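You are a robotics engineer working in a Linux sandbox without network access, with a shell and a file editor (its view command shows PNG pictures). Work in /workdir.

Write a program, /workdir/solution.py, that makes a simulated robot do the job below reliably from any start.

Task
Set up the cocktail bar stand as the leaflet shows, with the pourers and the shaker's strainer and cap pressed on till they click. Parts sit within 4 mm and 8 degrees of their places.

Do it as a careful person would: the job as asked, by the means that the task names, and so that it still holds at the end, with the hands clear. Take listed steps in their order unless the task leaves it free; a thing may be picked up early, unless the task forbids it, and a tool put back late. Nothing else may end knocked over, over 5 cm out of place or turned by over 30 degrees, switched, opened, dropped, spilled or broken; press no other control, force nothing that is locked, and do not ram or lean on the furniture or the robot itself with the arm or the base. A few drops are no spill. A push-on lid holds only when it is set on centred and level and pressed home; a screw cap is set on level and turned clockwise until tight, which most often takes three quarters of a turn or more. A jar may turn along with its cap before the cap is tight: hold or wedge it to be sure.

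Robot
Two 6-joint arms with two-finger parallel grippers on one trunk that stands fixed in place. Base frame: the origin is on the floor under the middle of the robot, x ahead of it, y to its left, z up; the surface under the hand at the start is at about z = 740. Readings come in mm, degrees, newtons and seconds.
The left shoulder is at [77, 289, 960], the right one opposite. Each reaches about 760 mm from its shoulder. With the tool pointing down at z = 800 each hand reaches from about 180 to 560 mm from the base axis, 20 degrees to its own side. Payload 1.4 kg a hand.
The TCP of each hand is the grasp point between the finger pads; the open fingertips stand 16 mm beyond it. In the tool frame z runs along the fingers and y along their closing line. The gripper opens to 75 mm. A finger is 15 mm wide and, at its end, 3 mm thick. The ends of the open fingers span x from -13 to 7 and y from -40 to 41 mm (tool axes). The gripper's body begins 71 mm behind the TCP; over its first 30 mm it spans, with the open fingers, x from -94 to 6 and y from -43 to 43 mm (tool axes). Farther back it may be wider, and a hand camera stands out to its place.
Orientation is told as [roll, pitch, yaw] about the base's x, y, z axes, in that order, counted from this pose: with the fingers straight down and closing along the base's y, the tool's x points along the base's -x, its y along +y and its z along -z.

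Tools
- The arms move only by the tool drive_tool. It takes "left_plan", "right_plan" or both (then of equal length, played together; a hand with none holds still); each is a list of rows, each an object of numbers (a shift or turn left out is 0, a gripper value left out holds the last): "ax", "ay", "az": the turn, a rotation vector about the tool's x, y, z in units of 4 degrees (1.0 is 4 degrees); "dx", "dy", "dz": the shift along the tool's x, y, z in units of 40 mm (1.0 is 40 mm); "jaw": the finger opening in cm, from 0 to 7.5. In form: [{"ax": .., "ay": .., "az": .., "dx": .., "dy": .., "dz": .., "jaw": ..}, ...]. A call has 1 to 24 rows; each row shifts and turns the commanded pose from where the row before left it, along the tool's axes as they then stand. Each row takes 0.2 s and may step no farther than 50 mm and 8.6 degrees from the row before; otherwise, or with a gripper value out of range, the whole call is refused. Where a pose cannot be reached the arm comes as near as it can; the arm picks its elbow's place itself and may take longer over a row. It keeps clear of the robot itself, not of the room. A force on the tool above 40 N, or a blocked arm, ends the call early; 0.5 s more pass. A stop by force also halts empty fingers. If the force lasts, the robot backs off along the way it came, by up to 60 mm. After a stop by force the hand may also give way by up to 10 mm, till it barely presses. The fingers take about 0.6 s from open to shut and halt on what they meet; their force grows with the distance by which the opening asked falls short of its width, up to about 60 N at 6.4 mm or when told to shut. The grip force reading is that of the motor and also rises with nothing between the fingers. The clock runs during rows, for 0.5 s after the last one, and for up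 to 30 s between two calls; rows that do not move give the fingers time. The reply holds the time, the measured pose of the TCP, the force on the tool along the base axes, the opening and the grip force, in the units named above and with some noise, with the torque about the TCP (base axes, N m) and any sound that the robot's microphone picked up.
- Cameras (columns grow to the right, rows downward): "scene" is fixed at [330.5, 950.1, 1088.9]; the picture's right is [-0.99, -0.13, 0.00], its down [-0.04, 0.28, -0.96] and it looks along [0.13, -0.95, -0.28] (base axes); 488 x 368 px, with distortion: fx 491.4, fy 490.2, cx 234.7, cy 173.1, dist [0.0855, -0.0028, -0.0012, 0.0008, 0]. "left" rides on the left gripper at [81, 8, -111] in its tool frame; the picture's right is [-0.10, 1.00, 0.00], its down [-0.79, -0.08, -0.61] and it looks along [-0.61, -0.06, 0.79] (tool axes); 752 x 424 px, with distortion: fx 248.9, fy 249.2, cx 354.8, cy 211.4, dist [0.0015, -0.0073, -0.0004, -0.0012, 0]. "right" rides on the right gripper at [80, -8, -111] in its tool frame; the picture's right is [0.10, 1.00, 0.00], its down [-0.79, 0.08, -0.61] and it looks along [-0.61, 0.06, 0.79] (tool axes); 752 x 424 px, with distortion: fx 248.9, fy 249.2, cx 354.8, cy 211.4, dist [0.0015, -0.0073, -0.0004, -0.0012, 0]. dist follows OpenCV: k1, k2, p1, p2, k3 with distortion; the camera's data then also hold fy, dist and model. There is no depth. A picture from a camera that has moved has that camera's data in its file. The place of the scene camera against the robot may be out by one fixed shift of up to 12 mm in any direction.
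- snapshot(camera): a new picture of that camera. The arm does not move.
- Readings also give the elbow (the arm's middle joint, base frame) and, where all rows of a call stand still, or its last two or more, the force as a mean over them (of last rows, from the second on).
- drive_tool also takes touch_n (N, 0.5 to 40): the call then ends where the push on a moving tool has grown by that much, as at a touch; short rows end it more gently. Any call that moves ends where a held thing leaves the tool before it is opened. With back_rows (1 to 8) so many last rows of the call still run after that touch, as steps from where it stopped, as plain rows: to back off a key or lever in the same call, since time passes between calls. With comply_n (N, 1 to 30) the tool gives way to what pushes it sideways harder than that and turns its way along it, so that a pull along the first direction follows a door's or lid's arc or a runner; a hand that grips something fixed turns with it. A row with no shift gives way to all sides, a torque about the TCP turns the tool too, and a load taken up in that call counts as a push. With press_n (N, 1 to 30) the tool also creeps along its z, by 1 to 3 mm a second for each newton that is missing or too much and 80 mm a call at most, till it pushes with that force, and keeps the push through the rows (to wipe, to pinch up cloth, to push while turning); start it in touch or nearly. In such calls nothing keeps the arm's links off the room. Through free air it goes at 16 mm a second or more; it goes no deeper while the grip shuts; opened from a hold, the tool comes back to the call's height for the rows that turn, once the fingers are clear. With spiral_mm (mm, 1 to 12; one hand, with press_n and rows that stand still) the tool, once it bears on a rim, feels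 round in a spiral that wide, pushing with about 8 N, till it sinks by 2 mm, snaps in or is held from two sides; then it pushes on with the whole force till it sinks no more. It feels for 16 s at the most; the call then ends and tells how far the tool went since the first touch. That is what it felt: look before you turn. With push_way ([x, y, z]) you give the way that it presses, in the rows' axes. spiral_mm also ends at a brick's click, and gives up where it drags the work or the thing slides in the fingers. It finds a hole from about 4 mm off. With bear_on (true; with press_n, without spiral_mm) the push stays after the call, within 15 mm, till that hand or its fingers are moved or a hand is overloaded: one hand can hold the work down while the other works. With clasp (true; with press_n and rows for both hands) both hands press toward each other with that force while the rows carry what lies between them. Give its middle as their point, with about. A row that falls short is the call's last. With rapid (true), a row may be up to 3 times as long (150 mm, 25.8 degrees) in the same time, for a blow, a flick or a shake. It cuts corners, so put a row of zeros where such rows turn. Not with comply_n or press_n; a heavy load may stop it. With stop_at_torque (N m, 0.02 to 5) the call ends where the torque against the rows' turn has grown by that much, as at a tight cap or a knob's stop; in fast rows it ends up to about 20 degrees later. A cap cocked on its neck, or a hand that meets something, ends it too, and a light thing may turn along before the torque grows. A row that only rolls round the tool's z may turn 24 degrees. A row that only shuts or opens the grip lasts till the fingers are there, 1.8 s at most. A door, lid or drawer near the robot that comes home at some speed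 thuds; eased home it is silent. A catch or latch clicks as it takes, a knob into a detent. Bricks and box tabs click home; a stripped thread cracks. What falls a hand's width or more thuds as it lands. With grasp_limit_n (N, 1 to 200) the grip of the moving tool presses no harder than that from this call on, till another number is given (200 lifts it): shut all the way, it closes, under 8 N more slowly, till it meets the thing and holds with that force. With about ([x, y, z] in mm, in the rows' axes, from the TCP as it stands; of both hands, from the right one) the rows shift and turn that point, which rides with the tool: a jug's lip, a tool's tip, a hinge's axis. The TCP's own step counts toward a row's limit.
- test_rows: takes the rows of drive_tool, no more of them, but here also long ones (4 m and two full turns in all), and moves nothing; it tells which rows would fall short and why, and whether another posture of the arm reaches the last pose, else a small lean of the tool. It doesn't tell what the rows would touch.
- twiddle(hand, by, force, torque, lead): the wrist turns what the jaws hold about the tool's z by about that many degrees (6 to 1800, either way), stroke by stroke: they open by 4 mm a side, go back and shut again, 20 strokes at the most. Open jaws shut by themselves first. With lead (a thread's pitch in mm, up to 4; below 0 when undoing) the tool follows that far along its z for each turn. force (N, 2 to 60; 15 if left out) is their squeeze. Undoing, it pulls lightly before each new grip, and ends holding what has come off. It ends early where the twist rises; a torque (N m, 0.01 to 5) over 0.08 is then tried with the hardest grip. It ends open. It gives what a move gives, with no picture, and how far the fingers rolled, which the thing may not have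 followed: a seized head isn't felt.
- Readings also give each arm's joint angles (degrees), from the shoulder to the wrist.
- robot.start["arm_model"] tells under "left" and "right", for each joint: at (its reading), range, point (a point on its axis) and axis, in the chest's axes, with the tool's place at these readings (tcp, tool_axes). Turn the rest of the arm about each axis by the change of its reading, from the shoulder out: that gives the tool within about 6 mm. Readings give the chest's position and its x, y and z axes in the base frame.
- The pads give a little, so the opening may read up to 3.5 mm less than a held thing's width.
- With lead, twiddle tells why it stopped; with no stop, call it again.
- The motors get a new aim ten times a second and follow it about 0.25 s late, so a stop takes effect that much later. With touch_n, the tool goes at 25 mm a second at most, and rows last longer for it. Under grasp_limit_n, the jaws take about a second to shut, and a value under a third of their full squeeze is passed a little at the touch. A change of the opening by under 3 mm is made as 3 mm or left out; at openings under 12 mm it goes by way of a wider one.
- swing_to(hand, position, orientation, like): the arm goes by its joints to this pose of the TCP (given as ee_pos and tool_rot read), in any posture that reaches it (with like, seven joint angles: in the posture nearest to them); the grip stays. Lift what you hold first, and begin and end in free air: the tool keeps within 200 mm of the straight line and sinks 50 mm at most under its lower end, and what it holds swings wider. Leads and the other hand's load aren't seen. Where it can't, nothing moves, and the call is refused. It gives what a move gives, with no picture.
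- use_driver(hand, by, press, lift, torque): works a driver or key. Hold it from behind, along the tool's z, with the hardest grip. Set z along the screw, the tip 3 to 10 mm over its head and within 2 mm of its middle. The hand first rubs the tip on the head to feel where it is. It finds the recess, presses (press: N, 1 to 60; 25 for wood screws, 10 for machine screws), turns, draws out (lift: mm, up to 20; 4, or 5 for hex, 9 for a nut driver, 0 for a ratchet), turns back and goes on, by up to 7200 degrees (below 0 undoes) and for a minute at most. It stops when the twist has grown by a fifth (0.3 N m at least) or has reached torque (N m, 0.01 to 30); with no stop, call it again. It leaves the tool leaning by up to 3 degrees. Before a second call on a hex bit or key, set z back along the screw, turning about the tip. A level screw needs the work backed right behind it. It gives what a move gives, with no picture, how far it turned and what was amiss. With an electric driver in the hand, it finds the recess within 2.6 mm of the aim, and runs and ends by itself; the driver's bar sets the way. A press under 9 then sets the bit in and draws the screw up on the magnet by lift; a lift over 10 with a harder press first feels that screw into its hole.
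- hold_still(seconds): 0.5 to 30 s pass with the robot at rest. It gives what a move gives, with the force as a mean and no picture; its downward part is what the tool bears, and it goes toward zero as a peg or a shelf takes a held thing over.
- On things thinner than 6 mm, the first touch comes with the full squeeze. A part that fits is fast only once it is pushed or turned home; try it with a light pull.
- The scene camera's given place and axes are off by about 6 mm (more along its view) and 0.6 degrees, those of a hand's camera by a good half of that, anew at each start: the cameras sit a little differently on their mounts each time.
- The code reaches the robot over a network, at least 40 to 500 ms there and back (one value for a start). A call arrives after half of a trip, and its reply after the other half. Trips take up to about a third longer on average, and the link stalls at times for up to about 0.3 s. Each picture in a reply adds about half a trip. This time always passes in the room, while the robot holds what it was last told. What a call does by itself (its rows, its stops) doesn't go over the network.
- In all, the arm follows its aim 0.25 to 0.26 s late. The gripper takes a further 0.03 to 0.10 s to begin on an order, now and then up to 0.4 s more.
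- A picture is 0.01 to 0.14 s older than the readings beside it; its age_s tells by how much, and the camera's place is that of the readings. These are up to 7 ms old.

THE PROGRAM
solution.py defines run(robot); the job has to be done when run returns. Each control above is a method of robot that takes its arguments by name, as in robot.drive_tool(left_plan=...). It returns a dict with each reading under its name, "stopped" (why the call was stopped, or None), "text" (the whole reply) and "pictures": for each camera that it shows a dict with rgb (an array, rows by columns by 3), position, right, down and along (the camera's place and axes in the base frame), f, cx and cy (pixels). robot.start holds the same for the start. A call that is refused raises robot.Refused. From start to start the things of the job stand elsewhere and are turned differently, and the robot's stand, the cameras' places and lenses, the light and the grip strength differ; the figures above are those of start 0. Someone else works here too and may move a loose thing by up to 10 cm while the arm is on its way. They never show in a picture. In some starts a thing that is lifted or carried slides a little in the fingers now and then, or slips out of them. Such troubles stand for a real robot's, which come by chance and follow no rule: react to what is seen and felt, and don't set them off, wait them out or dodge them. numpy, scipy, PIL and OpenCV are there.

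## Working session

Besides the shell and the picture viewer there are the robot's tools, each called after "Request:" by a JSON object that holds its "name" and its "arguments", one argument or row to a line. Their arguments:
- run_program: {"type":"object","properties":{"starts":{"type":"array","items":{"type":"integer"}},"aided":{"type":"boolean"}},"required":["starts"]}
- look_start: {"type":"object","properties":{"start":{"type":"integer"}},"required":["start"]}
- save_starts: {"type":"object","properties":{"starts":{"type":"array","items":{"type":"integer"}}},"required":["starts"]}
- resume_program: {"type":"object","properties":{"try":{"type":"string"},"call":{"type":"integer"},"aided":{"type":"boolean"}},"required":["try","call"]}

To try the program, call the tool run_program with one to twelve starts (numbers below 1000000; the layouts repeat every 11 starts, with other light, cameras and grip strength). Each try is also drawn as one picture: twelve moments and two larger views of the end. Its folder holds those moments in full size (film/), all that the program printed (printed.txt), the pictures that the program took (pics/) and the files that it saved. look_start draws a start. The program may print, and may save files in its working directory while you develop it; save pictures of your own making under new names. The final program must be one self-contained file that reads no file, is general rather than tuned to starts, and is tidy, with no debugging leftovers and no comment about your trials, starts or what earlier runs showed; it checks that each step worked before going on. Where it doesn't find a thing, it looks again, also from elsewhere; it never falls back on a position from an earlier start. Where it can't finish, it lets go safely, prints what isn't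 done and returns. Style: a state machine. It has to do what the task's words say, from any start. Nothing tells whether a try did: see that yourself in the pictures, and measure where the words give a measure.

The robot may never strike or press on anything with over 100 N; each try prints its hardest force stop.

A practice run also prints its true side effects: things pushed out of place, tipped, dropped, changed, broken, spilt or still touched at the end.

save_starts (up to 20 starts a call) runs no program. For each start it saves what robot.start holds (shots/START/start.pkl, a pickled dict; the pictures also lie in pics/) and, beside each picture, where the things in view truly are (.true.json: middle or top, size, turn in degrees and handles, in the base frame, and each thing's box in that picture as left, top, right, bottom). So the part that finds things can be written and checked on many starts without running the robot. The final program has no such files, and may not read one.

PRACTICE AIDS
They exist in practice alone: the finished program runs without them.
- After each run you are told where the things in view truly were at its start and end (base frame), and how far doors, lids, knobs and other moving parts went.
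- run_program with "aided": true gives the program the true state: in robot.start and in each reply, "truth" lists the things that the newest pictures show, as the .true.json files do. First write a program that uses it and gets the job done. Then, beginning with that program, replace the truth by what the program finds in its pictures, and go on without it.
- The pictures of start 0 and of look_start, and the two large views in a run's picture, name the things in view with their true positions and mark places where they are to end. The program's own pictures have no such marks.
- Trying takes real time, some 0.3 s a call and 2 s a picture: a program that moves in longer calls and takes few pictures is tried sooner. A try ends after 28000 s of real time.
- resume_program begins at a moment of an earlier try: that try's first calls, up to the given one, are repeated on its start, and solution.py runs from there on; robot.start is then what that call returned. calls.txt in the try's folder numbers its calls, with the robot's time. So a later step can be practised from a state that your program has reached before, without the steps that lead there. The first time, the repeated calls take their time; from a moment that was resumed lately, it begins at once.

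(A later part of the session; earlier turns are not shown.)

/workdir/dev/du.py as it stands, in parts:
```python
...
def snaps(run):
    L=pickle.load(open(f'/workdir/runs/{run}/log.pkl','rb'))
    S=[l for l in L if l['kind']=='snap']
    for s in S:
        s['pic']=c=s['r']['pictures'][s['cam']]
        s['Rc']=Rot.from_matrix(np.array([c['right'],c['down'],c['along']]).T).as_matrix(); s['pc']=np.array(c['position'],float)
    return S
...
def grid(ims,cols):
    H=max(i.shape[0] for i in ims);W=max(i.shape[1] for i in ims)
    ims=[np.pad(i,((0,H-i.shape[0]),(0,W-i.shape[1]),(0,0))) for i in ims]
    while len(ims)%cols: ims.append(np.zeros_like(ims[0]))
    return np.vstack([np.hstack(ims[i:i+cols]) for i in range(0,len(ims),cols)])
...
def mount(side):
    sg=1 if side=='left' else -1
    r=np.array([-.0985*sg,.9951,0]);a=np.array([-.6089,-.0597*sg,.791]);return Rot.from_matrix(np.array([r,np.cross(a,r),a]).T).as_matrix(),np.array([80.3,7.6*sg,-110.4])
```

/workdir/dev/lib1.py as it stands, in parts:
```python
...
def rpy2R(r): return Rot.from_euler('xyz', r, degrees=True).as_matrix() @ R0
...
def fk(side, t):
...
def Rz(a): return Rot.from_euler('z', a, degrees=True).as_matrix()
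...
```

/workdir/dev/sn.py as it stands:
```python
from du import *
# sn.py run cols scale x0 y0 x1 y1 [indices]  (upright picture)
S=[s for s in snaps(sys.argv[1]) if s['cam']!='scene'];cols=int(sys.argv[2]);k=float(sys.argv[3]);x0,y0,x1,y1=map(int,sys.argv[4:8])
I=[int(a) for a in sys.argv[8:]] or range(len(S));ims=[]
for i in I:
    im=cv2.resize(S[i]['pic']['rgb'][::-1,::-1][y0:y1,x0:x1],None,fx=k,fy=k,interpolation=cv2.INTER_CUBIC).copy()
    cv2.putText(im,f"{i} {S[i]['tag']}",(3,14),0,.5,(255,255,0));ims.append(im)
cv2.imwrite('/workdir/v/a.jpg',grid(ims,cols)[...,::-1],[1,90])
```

Request:
{"name": "run_program", "arguments": {
  "starts": [4,5,6,7,8,9,10],
  "aided": true
}}

```text
start 4: the program ran to its end; ended at 65 s after 44 calls; force stops 0; side effects: none; picture: runs/011_start4/film.png
truly, at the start (base frame, mm): orange bitters bottle middle [427.0, 520.0, 787.0], turned -104.0 degrees; green bitters bottle middle [507.0, 527.0, 787.0], turned 113.0 degrees; red bitters bottle middle [405.0, 371.0, 787.0], turned 85.0 degrees; olive pick middle [462.0, -247.0, 789.0], turned -93.0 degrees; olive pick middle [460.0, -291.0, 789.0], turned -93.0 degrees; olive pick middle [523.0, -98.0, 789.0], turned -93.0 degrees; olive pick middle [519.0, -143.0, 789.0], turned -93.0 degrees; steel stirrer middle [519.0, -205.0, 819.0], turned -93.0 degrees; wooden muddler middle [514.0, -272.0, 815.0], turned -93.0 degrees; olive jar middle [325.0, 481.0, 774.0], turned -80.0 degrees; steel jigger middle [536.0, 354.0, 765.0], turned 171.0 degrees; shaker tin middle [204.0, -236.0, 790.0], turned 161.0 degrees; brass pourer middle [606.0, 120.0, 750.0], turned 52.0 degrees; brass pourer middle [308.0, 95.0, 750.0], turned -106.0 degrees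; brass pourer middle [385.0, -39.0, 750.0], turned 66.0 degrees; shaker strainer middle [600.0, -115.0, 762.0], turned -104.0 degrees
truly, at the end (base frame, mm): orange bitters bottle middle [427.0, 520.0, 787.0], turned -104.0 degrees; green bitters bottle middle [507.0, 527.0, 787.0], turned 113.0 degrees; red bitters bottle middle [405.0, 371.0, 787.0], turned 85.0 degrees; olive pick middle [462.0, -247.0, 789.0], turned -93.0 degrees; olive pick middle [460.0, -291.0, 789.0], turned -93.0 degrees; olive pick middle [523.0, -98.0, 789.0], turned -93.0 degrees; olive pick middle [519.0, -143.0, 789.0], turned -93.0 degrees; steel stirrer middle [519.0, -205.0, 819.0], turned -93.0 degrees; wooden muddler middle [514.0, -272.0, 815.0], turned -93.0 degrees; olive jar middle [325.0, 481.0, 774.0], turned -80.0 degrees; steel jigger middle [536.0, 354.0, 765.0], turned 171.0 degrees; shaker tin middle [204.0, -236.0, 790.0], turned 161.0 degrees; brass pourer middle [606.0, 120.0, 750.0], turned 52.0 degrees; brass pourer middle [308.0, 95.0, 750.0], turned -106.0 degrees; brass pourer middle [385.0, -39.0, 750.0], turned 66.0 degrees; shaker strainer middle [600.0, -115.0, 762.0], turned -104.0 degrees

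start 5: the program ran to its end; ended at 68 s after 44 calls; force stops 0; side effects: none; picture: runs/011_start5/film.png
truly, at the start (base frame, mm): orange bitters bottle middle [570.0, 417.0, 787.0], turned 128.0 degrees; green bitters bottle middle [617.0, 310.0, 787.0], turned -66.0 degrees; red bitters bottle middle [245.0, 432.0, 787.0], turned -77.0 degrees; olive pick middle [540.0, -225.0, 789.0], turned -88.0 degrees; olive pick middle [541.0, -269.0, 789.0], turned -88.0 degrees; olive pick middle [590.0, -71.0, 789.0], turned -88.0 degrees; olive pick middle [589.0, -117.0, 789.0], turned -88.0 degrees; steel stirrer middle [594.0, -179.0, 819.0], turned -88.0 degrees; wooden muddler middle [594.0, -246.0, 815.0], turned -88.0 degrees; olive jar middle [352.0, 392.0, 774.0], turned -126.0 degrees; steel jigger middle [341.0, 123.0, 765.0], turned 110.0 degrees; shaker tin middle [336.0, 29.0, 790.0], turned -84.0 degrees; brass pourer middle [452.0, -334.0, 750.0], turned -156.0 degrees; brass pourer middle [496.0, -228.0, 750.0], turned 179.0 degrees; brass pourer middle [501.0, -54.0, 750.0], turned 48.0 degrees; shaker strainer middle [378.0, -61.0, 762.0], turned -4.0 degrees
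truly, at the end (base frame, mm): orange bitters bottle middle [570.0, 417.0, 787.0], turned 128.0 degrees; green bitters bottle middle [617.0, 310.0, 787.0], turned -66.0 degrees; red bitters bottle middle [245.0, 432.0, 787.0], turned -77.0 degrees; olive pick middle [540.0, -225.0, 789.0], turned -88.0 degrees; olive pick middle [541.0, -269.0, 789.0], turned -88.0 degrees; olive pick middle [590.0, -71.0, 789.0], turned -88.0 degrees; olive pick middle [589.0, -117.0, 789.0], turned -88.0 degrees; steel stirrer middle [594.0, -179.0, 819.0], turned -88.0 degrees; wooden muddler middle [594.0, -246.0, 815.0], turned -88.0 degrees; olive jar middle [352.0, 392.0, 774.0], turned -126.0 degrees; steel jigger middle [341.0, 123.0, 765.0], turned 110.0 degrees; shaker tin middle [336.0, 29.0, 790.0], turned -84.0 degrees; brass pourer middle [452.0, -334.0, 750.0], turned -156.0 degrees; brass pourer middle [496.0, -228.0, 750.0], turned 179.0 degrees; brass pourer middle [501.0, -54.0, 750.0], turned 48.0 degrees; shaker strainer middle [378.0, -61.0, 762.0], turned -4.0 degrees

start 6: the program ran to its end; ended at 71 s after 44 calls; force stops 0; side effects: none; picture: runs/011_start6/film.png
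truly, at the start (base frame, mm): orange bitters bottle middle [416.0, 266.0, 787.0], turned 174.0 degrees; green bitters bottle middle [720.0, 388.0, 787.0], turned -112.0 degrees; red bitters bottle middle [473.0, 367.0, 787.0], turned 150.0 degrees; olive pick middle [528.0, -338.0, 789.0], turned -81.0 degrees; olive pick middle [535.0, -381.0, 789.0], turned -81.0 degrees; olive pick middle [558.0, -179.0, 789.0], turned -81.0 degrees; olive pick middle [562.0, -225.0, 789.0], turned -81.0 degrees; steel stirrer middle [576.0, -285.0, 819.0], turned -81.0 degrees; wooden muddler middle [584.0, -352.0, 815.0], turned -81.0 degrees; olive jar middle [429.0, 548.0, 774.0], turned 95.0 degrees; steel jigger middle [580.0, 309.0, 765.0], turned 160.0 degrees; shaker tin middle [290.0, -429.0, 790.0], turned 140.0 degrees; brass pourer middle [631.0, -46.0, 750.0], turned -174.0 degrees; brass pourer middle [663.0, -291.0, 750.0], turned 13.0 degrees; brass pourer middle [344.0, -313.0, 750.0], turned 140.0 degrees; shaker strainer middle [417.0, -173.0, 762.0], turned -179.0 degrees
truly, at the end (base frame, mm): orange bitters bottle middle [416.0, 266.0, 787.0], turned 174.0 degrees; green bitters bottle middle [720.0, 388.0, 787.0], turned -112.0 degrees; red bitters bottle middle [473.0, 367.0, 787.0], turned 150.0 degrees; olive pick middle [528.0, -338.0, 789.0], turned -81.0 degrees; olive pick middle [535.0, -381.0, 789.0], turned -81.0 degrees; olive pick middle [558.0, -179.0, 789.0], turned -81.0 degrees; olive pick middle [562.0, -225.0, 789.0], turned -81.0 degrees; steel stirrer middle [576.0, -285.0, 819.0], turned -81.0 degrees; wooden muddler middle [584.0, -352.0, 815.0], turned -81.0 degrees; olive jar middle [429.0, 548.0, 774.0], turned 95.0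 degrees; steel jigger middle [580.0, 309.0, 765.0], turned 160.0 degrees; shaker tin middle [290.0, -429.0, 790.0], turned 140.0 degrees; brass pourer middle [631.0, -46.0, 750.0], turned -174.0 degrees; brass pourer middle [663.0, -291.0, 750.0], turned 13.0 degrees; brass pourer middle [344.0, -313.0, 750.0], turned 140.0 degrees; shaker strainer middle [417.0, -173.0, 762.0], turned -179.0 degrees

start 7: the program ran to its end; ended at 91 s after 44 calls; force stops 0; side effects: none; picture: runs/011_start7/film.png
truly, at the start (base frame, mm): orange bitters bottle middle [357.0, -38.0, 787.0], turned 77.0 degrees; green bitters bottle middle [454.0, 409.0, 787.0], turned -166.0 degrees; red bitters bottle middle [493.0, 290.0, 787.0], turned 93.0 degrees; olive pick middle [579.0, -303.0, 789.0], turned -95.0 degrees; olive pick middle [575.0, -347.0, 789.0], turned -95.0 degrees; olive pick middle [646.0, -156.0, 789.0], turned -95.0 degrees; olive pick middle [639.0, -201.0, 789.0], turned -95.0 degrees; steel stirrer middle [638.0, -264.0, 819.0], turned -95.0 degrees; wooden muddler middle [630.0, -330.0, 815.0], turned -95.0 degrees; olive jar middle [300.0, 66.0, 774.0], turned -106.0 degrees; steel jigger middle [316.0, 365.0, 765.0], turned -80.0 degrees; shaker tin middle [638.0, 0.0, 790.0], turned -155.0 degrees; brass pourer middle [380.0, -357.0, 750.0], turned -73.0 degrees; brass pourer middle [657.0, -378.0, 750.0], turned 39.0 degrees; brass pourer middle [463.0, -415.0, 750.0], turned 110.0 degrees; shaker strainer middle [366.0, -191.0, 762.0], turned 172.0 degrees
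truly, at the end (base frame, mm): orange bitters bottle middle [357.0, -38.0, 787.0], turned 77.0 degrees; green bitters bottle middle [454.0, 409.0, 787.0], turned -166.0 degrees; red bitters bottle middle [493.0, 290.0, 787.0], turned 93.0 degrees; olive pick middle [579.0, -303.0, 789.0], turned -95.0 degrees; olive pick middle [575.0, -347.0, 789.0], turned -95.0 degrees; olive pick middle [646.0, -156.0, 789.0], turned -95.0 degrees; olive pick middle [639.0, -201.0, 789.0], turned -95.0 degrees; steel stirrer middle [638.0, -264.0, 819.0], turned -95.0 degrees; wooden muddler middle [630.0, -330.0, 815.0], turned -95.0 degrees; olive jar middle [300.0, 66.0, 774.0], turned -106.0 degrees; steel jigger middle [316.0, 365.0, 765.0], turned -80.0 degrees; shaker tin middle [638.0, 0.0, 790.0], turned -155.0 degrees; brass pourer middle [380.0, -357.0, 750.0], turned -73.0 degrees; brass pourer middle [657.0, -378.0, 750.0], turned 39.0 degrees; brass pourer middle [463.0, -415.0, 750.0], turned 110.0 degrees; shaker strainer middle [366.0, -191.0, 762.0], turned 172.0 degrees

start 8: the program ran to its end; ended at 77 s after 44 calls; force stops 0; side effects: none; picture: runs/011_start8/film.png
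truly, at the start (base frame, mm): orange bitters bottle middle [317.0, 124.0, 787.0], turned -2.0 degrees; green bitters bottle middle [340.0, 333.0, 787.0], turned 10.0 degrees; red bitters bottle middle [671.0, 410.0, 787.0], turned 82.0 degrees; olive pick middle [507.0, -285.0, 789.0], turned -98.0 degrees; olive pick middle [502.0, -329.0, 789.0], turned -98.0 degrees; olive pick middle [582.0, -142.0, 789.0], turned -98.0 degrees; olive pick middle [573.0, -187.0, 789.0], turned -98.0 degrees; steel stirrer middle [568.0, -249.0, 819.0], turned -98.0 degrees; wooden muddler middle [557.0, -315.0, 815.0], turned -98.0 degrees; olive jar middle [346.0, 524.0, 774.0], turned 11.0 degrees; steel jigger middle [487.0, 485.0, 765.0], turned -28.0 degrees; shaker tin middle [650.0, 128.0, 790.0], turned -110.0 degrees; brass pourer middle [389.0, -45.0, 750.0], turned 61.0 degrees; brass pourer middle [650.0, 41.0, 750.0], turned 48.0 degrees; brass pourer middle [639.0, -311.0, 750.0], turned 165.0 degrees; shaker strainer middle [423.0, -369.0, 762.0], turned -125.0 degrees
truly, at the end (base frame, mm): orange bitters bottle middle [317.0, 124.0, 787.0], turned -2.0 degrees; green bitters bottle middle [340.0, 333.0, 787.0], turned 10.0 degrees; red bitters bottle middle [671.0, 410.0, 787.0], turned 82.0 degrees; olive pick middle [507.0, -285.0, 789.0], turned -98.0 degrees; olive pick middle [502.0, -329.0, 789.0], turned -98.0 degrees; olive pick middle [582.0, -142.0, 789.0], turned -98.0 degrees; olive pick middle [573.0, -187.0, 789.0], turned -98.0 degrees; steel stirrer middle [568.0, -249.0, 819.0], turned -98.0 degrees; wooden muddler middle [557.0, -315.0, 815.0], turned -98.0 degrees; olive jar middle [346.0, 524.0, 774.0], turned 11.0 degrees; steel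 jigger middle [487.0, 485.0, 765.0], turned -28.0 degrees; shaker tin middle [650.0, 128.0, 790.0], turned -110.0 degrees; brass pourer middle [389.0, -45.0, 750.0], turned 61.0 degrees; brass pourer middle [650.0, 41.0, 750.0], turned 48.0 degrees; brass pourer middle [639.0, -311.0, 750.0], turned 165.0 degrees; shaker strainer middle [423.0, -369.0, 762.0], turned -125.0 degrees

start 9: the program ran to its end; ended at 74 s after 44 calls; force stops 0; side effects: none; picture: runs/011_start9/film.png
truly, at the start (base frame, mm): orange bitters bottle middle [453.0, 463.0, 787.0], turned 104.0 degrees; green bitters bottle middle [372.0, 318.0, 787.0], turned -135.0 degrees; red bitters bottle middle [335.0, 91.0, 787.0], turned -91.0 degrees; olive pick middle [587.0, -285.0, 789.0], turned -89.0 degrees; olive pick middle [588.0, -329.0, 789.0], turned -89.0 degrees; olive pick middle [639.0, -132.0, 789.0], turned -89.0 degrees; olive pick middle [637.0, -177.0, 789.0], turned -89.0 degrees; steel stirrer middle [642.0, -239.0, 819.0], turned -89.0 degrees; wooden muddler middle [641.0, -306.0, 815.0], turned -89.0 degrees; olive jar middle [327.0, 443.0, 774.0], turned 16.0 degrees; steel jigger middle [487.0, 373.0, 765.0], turned -8.0 degrees; shaker tin middle [458.0, -116.0, 790.0], turned -97.0 degrees; brass pourer middle [394.0, -21.0, 750.0], turned 161.0 degrees; brass pourer middle [368.0, -77.0, 750.0], turned 84.0 degrees; brass pourer middle [608.0, -51.0, 750.0], turned 121.0 degrees; shaker strainer middle [285.0, -243.0, 762.0], turned 9.0 degrees
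truly, at the end (base frame, mm): orange bitters bottle middle [453.0, 463.0, 787.0], turned 104.0 degrees; green bitters bottle middle [372.0, 318.0, 787.0], turned -135.0 degrees; red bitters bottle middle [335.0, 91.0, 787.0], turned -91.0 degrees; olive pick middle [587.0, -285.0, 789.0], turned -89.0 degrees; olive pick middle [588.0, -329.0, 789.0], turned -89.0 degrees; olive pick middle [639.0, -132.0, 789.0], turned -89.0 degrees; olive pick middle [637.0, -177.0, 789.0], turned -89.0 degrees; steel stirrer middle [642.0, -239.0, 819.0], turned -89.0 degrees; wooden muddler middle [641.0, -306.0, 815.0], turned -89.0 degrees; olive jar middle [327.0, 443.0, 774.0], turned 16.0 degrees; steel jigger middle [487.0, 373.0, 765.0], turned -8.0 degrees; shaker tin middle [458.0, -116.0, 790.0], turned -97.0 degrees; brass pourer middle [394.0, -21.0, 750.0], turned 161.0 degrees; brass pourer middle [368.0, -77.0, 750.0], turned 84.0 degrees; brass pourer middle [608.0, -51.0, 750.0], turned 121.0 degrees; shaker strainer middle [285.0, -243.0, 762.0], turned 9.0 degrees

start 10: the program ran to its end; ended at 68 s after 44 calls; force stops 0; side effects: none; picture: runs/011_start10/film.png
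truly, at the start (base frame, mm): orange bitters bottle middle [367.0, 387.0, 787.0], turned -39.0 degrees; green bitters bottle middle [438.0, 485.0, 787.0], turned -44.0 degrees; red bitters bottle middle [378.0, 200.0, 787.0], turned 178.0 degrees; olive pick middle [562.0, -281.0, 789.0], turned -94.0 degrees; olive pick middle [559.0, -325.0, 789.0], turned -94.0 degrees; olive pick middle [626.0, -133.0, 789.0], turned -94.0 degrees; olive pick middle [620.0, -178.0, 789.0], turned -94.0 degrees; steel stirrer middle [620.0, -240.0, 819.0], turned -94.0 degrees; wooden muddler middle [613.0, -307.0, 815.0], turned -94.0 degrees; olive jar middle [533.0, 385.0, 774.0], turned -87.0 degrees; steel jigger middle [612.0, 431.0, 765.0], turned -168.0 degrees; shaker tin middle [409.0, -2.0, 790.0], turned 15.0 degrees; brass pourer middle [408.0, 54.0, 750.0], turned -3.0 degrees; brass pourer middle [702.0, -257.0, 750.0], turned 174.0 degrees; shaker strainer middle [381.0, -124.0, 762.0], turned -33.0 degrees; shaker cap middle [488.0, -348.0, 752.0], turned 14.0 degrees
truly, at the end (base frame, mm): orange bitters bottle middle [367.0, 387.0, 787.0], turned -39.0 degrees; green bitters bottle middle [438.0, 485.0, 787.0], turned -44.0 degrees; red bitters bottle middle [378.0, 200.0, 787.0], turned 178.0 degrees; olive pick middle [562.0, -281.0, 789.0], turned -94.0 degrees; olive pick middle [559.0, -325.0, 789.0], turned -94.0 degrees; olive pick middle [626.0, -133.0, 789.0], turned -94.0 degrees; olive pick middle [620.0, -178.0, 789.0], turned -94.0 degrees; steel stirrer middle [620.0, -240.0, 819.0], turned -94.0 degrees; wooden muddler middle [613.0, -307.0, 815.0], turned -94.0 degrees; olive jar middle [533.0, 385.0, 774.0], turned -87.0 degrees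; steel jigger middle [612.0, 431.0, 765.0], turned -168.0 degrees; shaker tin middle [409.0, -2.0, 790.0], turned 15.0 degrees; brass pourer middle [408.0, 54.0, 750.0], turned -3.0 degrees; brass pourer middle [651.0, -17.0, 750.0], turned 2.0 degrees; brass pourer middle [702.0, -257.0, 750.0], turned 174.0 degrees; shaker strainer middle [381.0, -124.0, 762.0], turned -33.0 degrees
```

```bash
cd /workdir/dev; ls -la --time-style=full-iso ../runs/011_start*/log.pkl | cut -c25-; python3 sn.py 010_start0 4 0.46 0 0 752 424
```

```text
 19851395 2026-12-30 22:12:38.601363793 +0000 ../runs/011_start10/log.pkl
 19851353 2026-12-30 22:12:16.141362972 +0000 ../runs/011_start4/log.pkl
 19851082 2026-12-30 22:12:44.257364000 +0000 ../runs/011_start5/log.pkl
 19851607 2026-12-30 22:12:18.845363071 +0000 ../runs/011_start6/log.pkl
 19851642 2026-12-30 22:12:29.921363476 +0000 ../runs/011_start7/log.pkl
 19851579 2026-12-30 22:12:44.633364014 +0000 ../runs/011_start8/log.pkl
 19851597 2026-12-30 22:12:21.069363152 +0000 ../runs/011_start9/log.pkl
```

View /workdir/v/a.jpg

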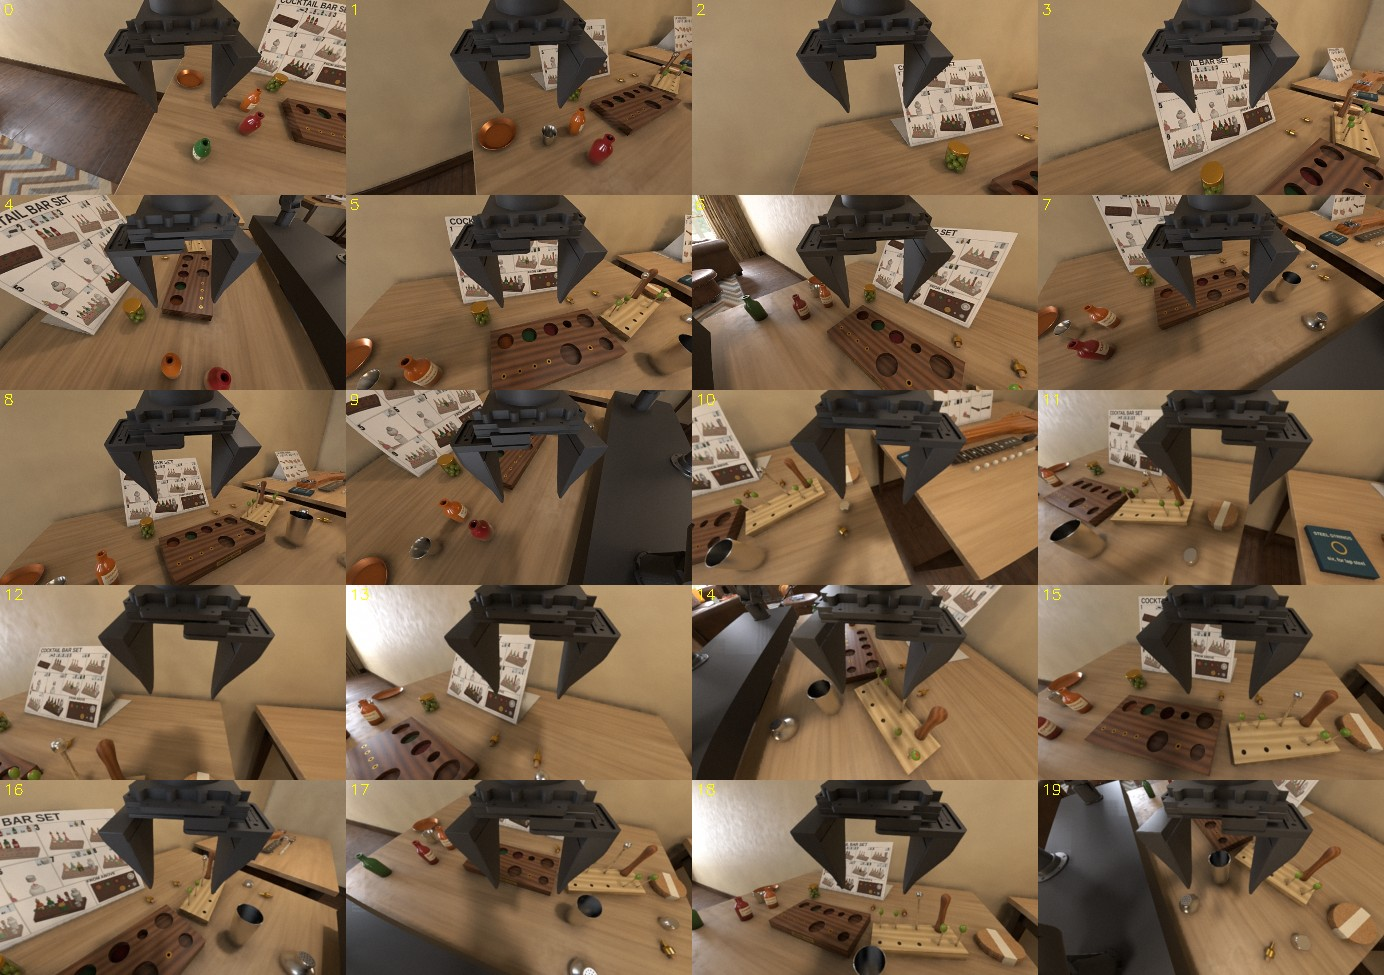

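```bash
cd /workdir/dev; cat >> du.py <<'E'
def srun(i): return ('010' if i<4 else '011')+f'_start{i}'
def jpg(im,name='a'): cv2.imwrite(f'/workdir/v/{name}.jpg',np.ascontiguousarray(np.clip(im,0,255).astype(np.uint8)[...,::-1]),[1,90])
E
python3 - <<'E'
from du import *
ims=[]
for i in range(11):
    S=snaps(srun(i))
    for k in (0,11): 
        im=cv2.resize(S[k]['pic']['rgb'][::-1,::-1],None,fx=.46,fy=.46,interpolation=cv2.INTER_AREA).copy();cv2.putText(im,str(i),(3,14),0,.5,(255,255,0));ims.append(im)
jpg(grid(ims,4))
E
```

```text
(no output)
```

View /workdir/v/a.jpg

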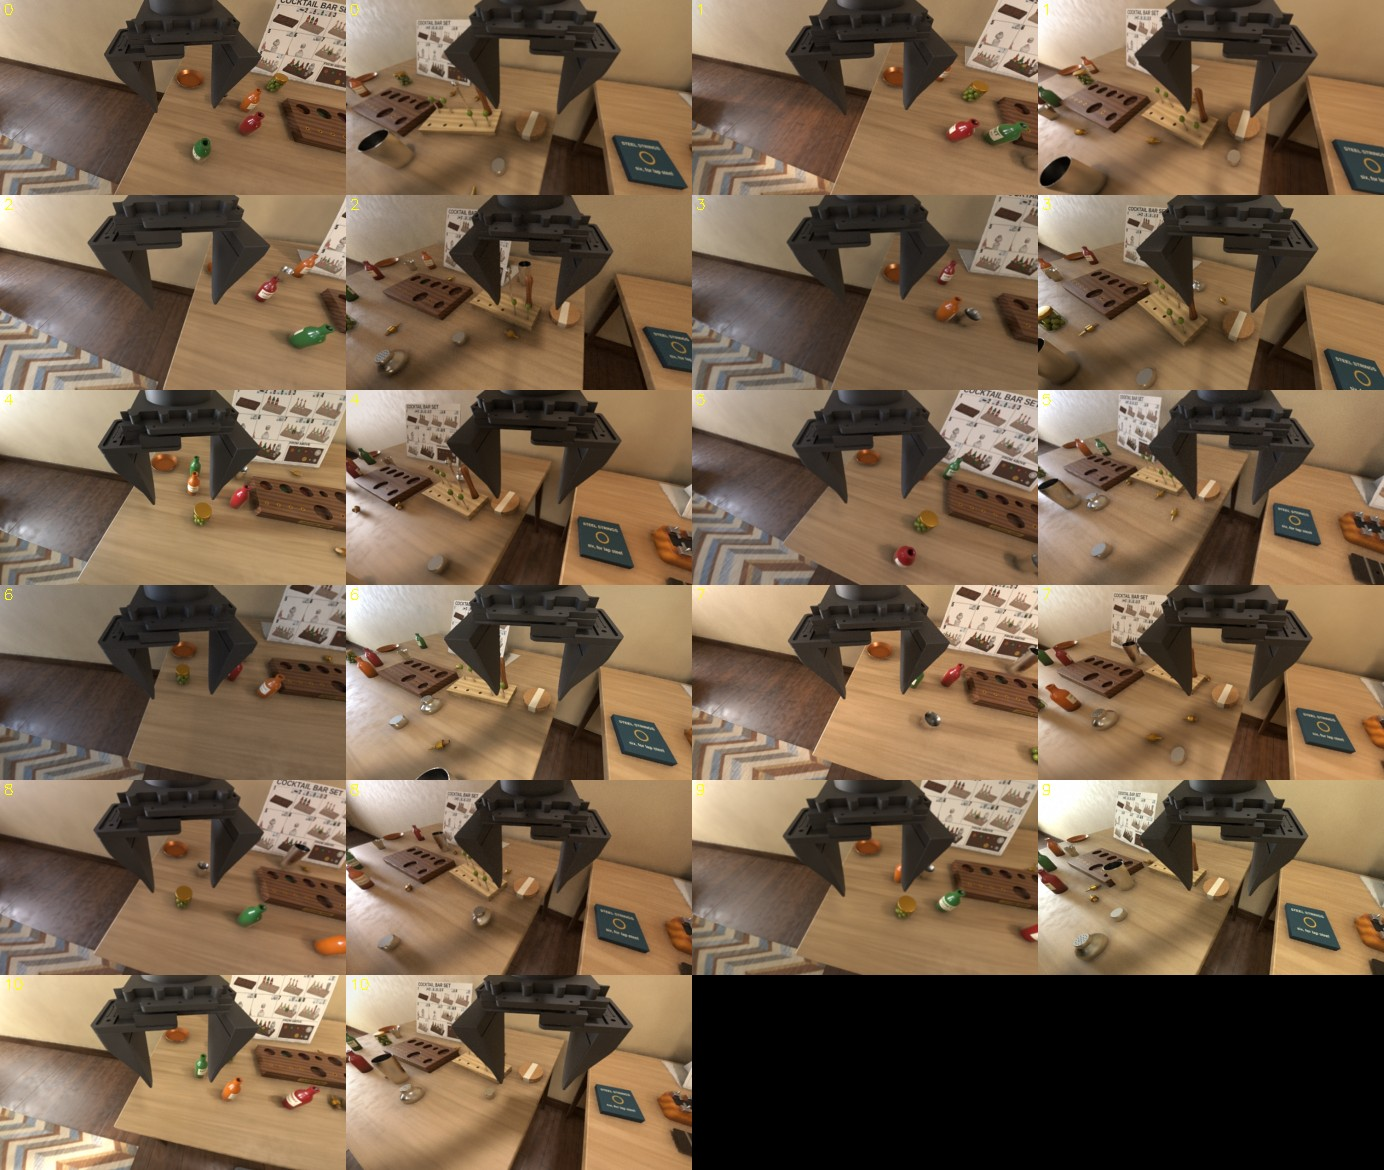

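```bash
cd /workdir/dev; python3 - <<'E'
from du import *
for i in range(11):
    S=snaps(srun(i))
    for k in (0,11):
        s=S[k];c=s['pic'];print(i,s['side'][0],(s['R'].T@(s['pc']-s['p'])).round(1),Rot.from_matrix(mount(s['side'])[0].T@s['R'].T@s['Rc']).as_rotvec(degrees=True).round(2),c['f'],c['fy'],c['cx'],c['cy'],c['dist'][:2],c['rgb'].shape[:2],c.get('age_s'),s['w'])
print({k:v for k,v in c.items() if k!='rgb'})
L=pickle.load(open('/workdir/runs/010_start0/log.pkl','rb'));print([k for k in L[0]['r']]);print(L[1]['r'].keys())
E
```

```text
0 l [  79.8    7.8 -110.6] [-0.   -0.04 -0.04] 248.9 249.2 354.8 211.4 [ 0.   -0.01] (424, 752) 0.019 75.0
0 r [  81.1   -7.6 -110.1] [0.04 0.1  0.05] 248.9 249.2 354.8 211.4 [ 0.   -0.01] (424, 752) 0.036 75.0
1 l [  79.9    7.7 -110.9] [ 0.02 -0.15  0.07] 248.9 249.2 354.8 211.4 [ 0.   -0.01] (424, 752) 0.098 75.0
1 r [  80.4   -7.5 -110.3] [ 0.03 -0.   -0.02] 248.9 249.2 354.8 211.4 [ 0.   -0.01] (424, 752) 0.086 75.0
2 l [  81.3    7.9 -110.5] [-0.08 -0.04  0.12] 248.9 249.2 354.8 211.4 [ 0.   -0.01] (424, 752) 0.053 75.0
2 r [  80.1   -8.3 -109.9] [0.01 0.09 0.03] 248.9 249.2 354.8 211.4 [ 0.   -0.01] (424, 752) 0.022 75.0
3 l [  80.9    8.2 -111. ] [ 0.03 -0.28  0.26] 248.9 249.2 354.8 211.4 [ 0.   -0.01] (424, 752) 0.017 74.9
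3 r [  80.2   -8.5 -109.8] [-0.22  0.05  0.  ] 248.9 249.2 354.8 211.4 [ 0.   -0.01] (424, 752) 0.036 74.9
4 l [  79.9    8.  -110.7] [-0.04 -0.11  0.04] 248.9 249.2 354.8 211.4 [ 0.   -0.01] (424, 752) 0.039 75.0
4 r [  80.8   -7.6 -110.1] [-0.    0.04  0.06] 248.9 249.2 354.8 211.4 [ 0.   -0.01] (424, 752) 0.037 75.0
5 l [  80.1    8.9 -109.6] [ 0.23 -0.13 -0.08] 248.9 249.2 354.8 211.4 [ 0.   -0.01] (424, 752) 0.044 74.9
5 r [  80.6   -8.8 -110.4] [-0.06 -0.03 -0.11] 248.9 249.2 354.8 211.4 [ 0.   -0.01] (424, 752) 0.046 74.9
6 l [  79.8    8.3 -110.3] [-0.03 -0.06  0.05] 248.9 249.2 354.8 211.4 [ 0.   -0.01] (424, 752) 0.032 74.9
6 r [  81.    -8.1 -110.2] [ 0.02  0.05 -0.08] 248.9 249.2 354.8 211.4 [ 0.   -0.01] (424, 752) 0.048 74.9
7 l [  80.8    7.8 -110.3] [-0.12 -0.04  0.05] 248.9 249.2 354.8 211.4 [ 0.   -0.01] (424, 752) 0.039 75.0
7 r [  80.1   -8.  -109.7] [-0.09  0.02  0.03] 248.9 249.2 354.8 211.4 [ 0.   -0.01] (424, 752) 0.035 75.0
8 l [  79.9    8.  -110.4] [-0.05 -0.16  0.05] 248.9 249.2 354.8 211.4 [ 0.   -0.01] (424, 752) 0.041 74.9
8 r [  79.5   -7.8 -108.7] [-0.13 -0.   -0.21] 248.9 249.2 354.8 211.4 [ 0.   -0.01] (424, 752) 0.036 74.9
9 l [  80.3    9.2 -110.5] [ 0.05 -0.14  0.2 ] 248.9 249.2 354.8 211.4 [ 0.   -0.01] (424, 752) 0.025 75.0
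9 r [  81.2   -8.4 -110. ] [-0.04  0.05 -0.02] 248.9 249.2 354.8 211.4 [ 0.   -0.01] (424, 752) 0.024 75.0
10 l [  80.     8.6 -110.7] [-0.07 -0.06  0.12] 248.9 249.2 354.8 211.4 [ 0.   -0.01] (424, 752) 0.107 75.0
10 r [  81.    -8.3 -110.1] [-0.11  0.03  0.03] 248.9 249.2 354.8 211.4 [ 0.   -0.01] (424, 752) 0.107 75.0
{'position': array([ 319.6, -559.2, 1054.8]), 'right': array([-0.41,  0.91, -0.02]), 'down': array([0.59, 0.28, 0.76]), 'along': array([ 0.7 ,  0.3 , -0.65]), 'f': 248.9, 'cx': 354.8, 'cy': 211.4, 'fy': 249.2, 'dist': array([ 0.  , -0.01, -0.  , -0.  ,  0.  ]), 'model': 'radial', 'age_s': 0.107}
['stopped', 'text', 'clock', 'left_ee_pos', 'left_tool_rot', 'left_contact_force', 'left_wrist_torque', 'left_width', 'left_gripper_force', 'left_joint angles', 'left_elbow', 'right_ee_pos', 'right_tool_rot', 'right_contact_force', 'right_wrist_torque', 'right_width', 'right_gripper_force', 'right_joint angles', 'right_elbow', "right joints allow a turn about the tool's z of", 'chest position', 'chest axes', 'truth', 'pictures']
dict_keys(['stopped', 'text', 'clock', 'left_ee_pos', 'left_tool_rot', 'left_contact_force', 'left_wrist_torque', 'left_width', 'left_gripper_force', 'left_joint angles', 'left_elbow', 'right_ee_pos', 'right_tool_rot', 'right_contact_force', 'right_wrist_torque', 'right_width', 'right_gripper_force', 'right_joint angles', 'right_elbow', "left joints allow a turn about the tool's z of", 'chest position', 'chest axes', 'truth', 'pictures'])
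```

```bash
mkdir -p /workdir/dev/src; cd /workdir/dev/src; cat > a_kin.py <<'E'
import numpy as np
import cv2
from scipy.optimize import least_squares
from scipy.spatial.transform import Rotation

cv2.setNumThreads(1)
RNG = np.random.default_rng(0)
UP = np.array([0., 0., 1.])

# ---------------------------------------------------------------- the arms' geometry (mm, radians)

SIGN = {'left': 1, 'right': -1}
UPPER_ARM, FOREARM, FOREARM_BEND, WRIST = 264., 252.26, np.radians(13.76), 74.
WRIST_TO_TCP = np.array([44., 0., 166.3])
JOINT_LOW = np.radians([-148, -88, 2, -88, -88, -118])
JOINT_HIGH = np.radians([148, 118, 175, 88, 88, 118])
FINGERS_DOWN = np.diag([-1., 1., -1.])


def unit(v):
    return v / np.maximum(np.linalg.norm(v, axis=-1, keepdims=True), 1e-9)


def norm(v):
    return np.linalg.norm(v, axis=-1)


def dot(a, b):
    return (a * b).sum(-1)


def wrap(angle):
    return (angle + np.pi) % (2 * np.pi) - np.pi


def heading(angle):
    return np.stack([np.cos(angle), np.sin(angle), 0 * angle], -1)


def turn(vector):
    return Rotation.from_rotvec(vector).as_matrix()


def turn_of(matrix):
    return Rotation.from_matrix(matrix).as_rotvec()


def tool_axes(yaw, lean):
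    """The tool closing level, its fingers leaning from straight down toward the heading `yaw`."""
    ahead, lean = heading(np.asarray(yaw, float)), np.asarray(lean, float)[..., None]
    z = np.sin(lean) * ahead - np.cos(lean) * UP
    y = np.cross(UP, ahead) + 0 * z
    return np.stack([np.cross(y, z), y, z], -1)


def arm_base(side):
    return np.array([60., 300. * SIGN[side], 960.])


def forward(side, q):
    """TCP, tool axes and the places of elbow, forearm end and wrist for joint angles q[..., 6]."""
    out = heading(q[..., 0])
    across = np.cross(UP, out)
    a = np.moveaxis(q, -1, 0)[..., None]

    def way(pitch):
        return np.sin(pitch) * out + np.cos(pitch) * UP

    pitch = a[1] + a[2] + a[3]
    elbow = arm_base(side) + 20 * out + UPPER_ARM * way(a[1])
    forearm = elbow + FOREARM * way(a[1] + a[2] - FOREARM_BEND)
    wrist = forearm + WRIST * way(pitch)
    z = np.cos(a[4]) * way(pitch) + np.sin(a[4]) * across
    y = np.cos(a[5]) * (np.cos(a[4]) * across - np.sin(a[4]) * way(pitch)) + np.sin(a[5]) * way(pitch - np.pi / 2)
    axes = np.stack([np.cross(y, z), y, z], -1)
    return wrist + axes @ WRIST_TO_TCP, axes, np.stack([elbow, forearm, wrist], -2)


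def inverse(side, tcp, axes):
    """Joint angles for tool poses; NaN where they are out of reach."""
    wrist = tcp - axes @ WRIST_TO_TCP - arm_base(side)
    azimuth = np.arctan2(wrist[..., 1], wrist[..., 0])
    out = heading(azimuth)
    across = np.cross(UP, out)
    y, z = axes[..., 1], axes[..., 2]
    swing = np.arcsin(np.clip(dot(z, across), -1, 1))
    pitch = np.arctan2(dot(z, out), z[..., 2]) % (2 * np.pi)
    r = dot(wrist, out) - 20 - WRIST * np.sin(pitch)
    h = wrist[..., 2] - WRIST * np.cos(pitch)
    cos = (r * r + h * h - UPPER_ARM ** 2 - FOREARM ** 2) / (2 * UPPER_ARM * FOREARM)
    bend = np.arccos(np.where(np.abs(cos) <= 1, cos, np.nan))
    shoulder = np.arctan2(r, h) - np.arctan2(FOREARM * np.sin(bend), UPPER_ARM + FOREARM * cos)
    s, c = np.sin(pitch)[..., None], np.cos(pitch)[..., None]
    level = np.cos(swing)[..., None] * across - np.sin(swing)[..., None] * (s * out + c * UP)
    roll = np.arctan2(dot(y, s * UP - c * out), dot(y, level))
    elbow = bend + FOREARM_BEND
    return np.stack([azimuth, shoulder, elbow, pitch - shoulder - elbow, swing, roll], -1)


def joint_room(q):
    """Degrees to the nearest joint limit or to the stretched elbow; negative when out of reach."""
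    room = np.minimum(q - JOINT_LOW, JOINT_HIGH - q).min(-1)
    return np.degrees(np.nan_to_num(np.minimum(room, q[..., 2] - FOREARM_BEND - .2), nan=-1.))


def gravity_torque(side, q):
    """Rough torque of the arm's own weight on each joint, N m."""
    tcp, axes, links = forward(side, q[..., None, :] + 1e-4 * np.eye(7, 6))
    height = 1.1 * links[..., 0, 2] + .95 * links[..., 1, 2] + 1.2 * (tcp + axes @ [-38., 0., -120.])[..., 2]
    return 9.81e-3 * (height[..., 6:] - height[..., :6]) / 1e-4
E
cd ..; cat > t.py <<'E'
from du import *
import importlib.util,sys
sys.path.insert(0,'src'); import a_kin as K
S=snaps(srun(0))
for s in S[:20:4]:
    p,R,_=K.forward(s['side'],s['q']);print(np.abs(p-fk(s['side'],s['q'])[0]).max(),np.abs(K.inverse(s['side'],p,R)-s['q']).max(),K.gravity_torque(s['side'],s['q']))
print(K.tool_axes(.3,.4)-Rz(np.degrees(.3))@rpy2R([0,-np.degrees(.4),0]))
import pickle
for i in range(4):
    s=pickle.load(open(f'/workdir/shots/{i}/start.pkl','rb'))
    for side in('left','right'):
        c=s['pictures'][side];R=rpy2R(s[side+'_tool_rot']);np.set_printoptions(precision=4);print(R.T@(c['position']-np.array(s[side+'_ee_pos'])),R.T@c['right'],R.T@c['along'])
print(repr(c['right'].tolist()),c['position'].tolist(),s['right_tool_rot'],s['right_joint angles'])
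E
python3 t.py; python3 sn.py 008_start4 2 1.6 170 20 590 290 0 7 5 12
```

```text
0.0 4.440892098500626e-16 [ 0.    7.48  5.25 -0.07 -0.03 -0.  ]
0.0 4.440892098500626e-16 [ 0.    9.33  5.29 -0.03 -0.06  0.  ]
0.0 2.220446049250313e-16 [ 0.    3.38  6.06  0.74 -0.01 -0.  ]
0.0 5.551115123125783e-16 [ 0.   11.23  5.83  0.6  -0.09  0.  ]
0.0 4.440892098500626e-16 [ 0.   10.06  5.34  0.06  0.11 -0.  ]
[[-0.  0.  0.]
 [ 0.  0.  0.]
 [-0.  0. -0.]]
[  79.9601    8.1443 -110.6533] [-0.0984  0.9951 -0.    ] [-0.6095 -0.0602  0.7905]
[  80.9532   -7.531  -109.9853] [ 0.0979  0.9951 -0.0001] [-0.6091  0.06    0.7909]
[  80.0126    7.6545 -110.8613] [-0.0981  0.9952  0.0007] [-0.6097 -0.0607  0.7904]
[  80.5393   -7.4954 -110.1871] [ 0.0969  0.9953 -0.0001] [-0.6085  0.0593  0.7913]
[  80.933     7.8882 -110.7842] [-0.0983  0.9952 -0.0007] [-0.6086 -0.0594  0.7914]
[  80.0719   -8.2614 -109.9658] [ 0.0982  0.9952 -0.0005] [-0.609   0.0605  0.7909]
[  80.8895    7.5951 -110.8446] [-0.0999  0.9951  0.0013] [-0.6083 -0.0622  0.7913]
[  79.717    -7.7004 -110.1713] [0.0958 0.9954 0.0017] [-0.6096  0.0574  0.7906]
[-0.0854, 0.9963, -0.0083] [125.0, -525.7, 1116.6] [-0.4, 0.2, -0.6] [-49.2, 3.8, 0.0, 94.7, 81.2, 90.4, -48.6]
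```

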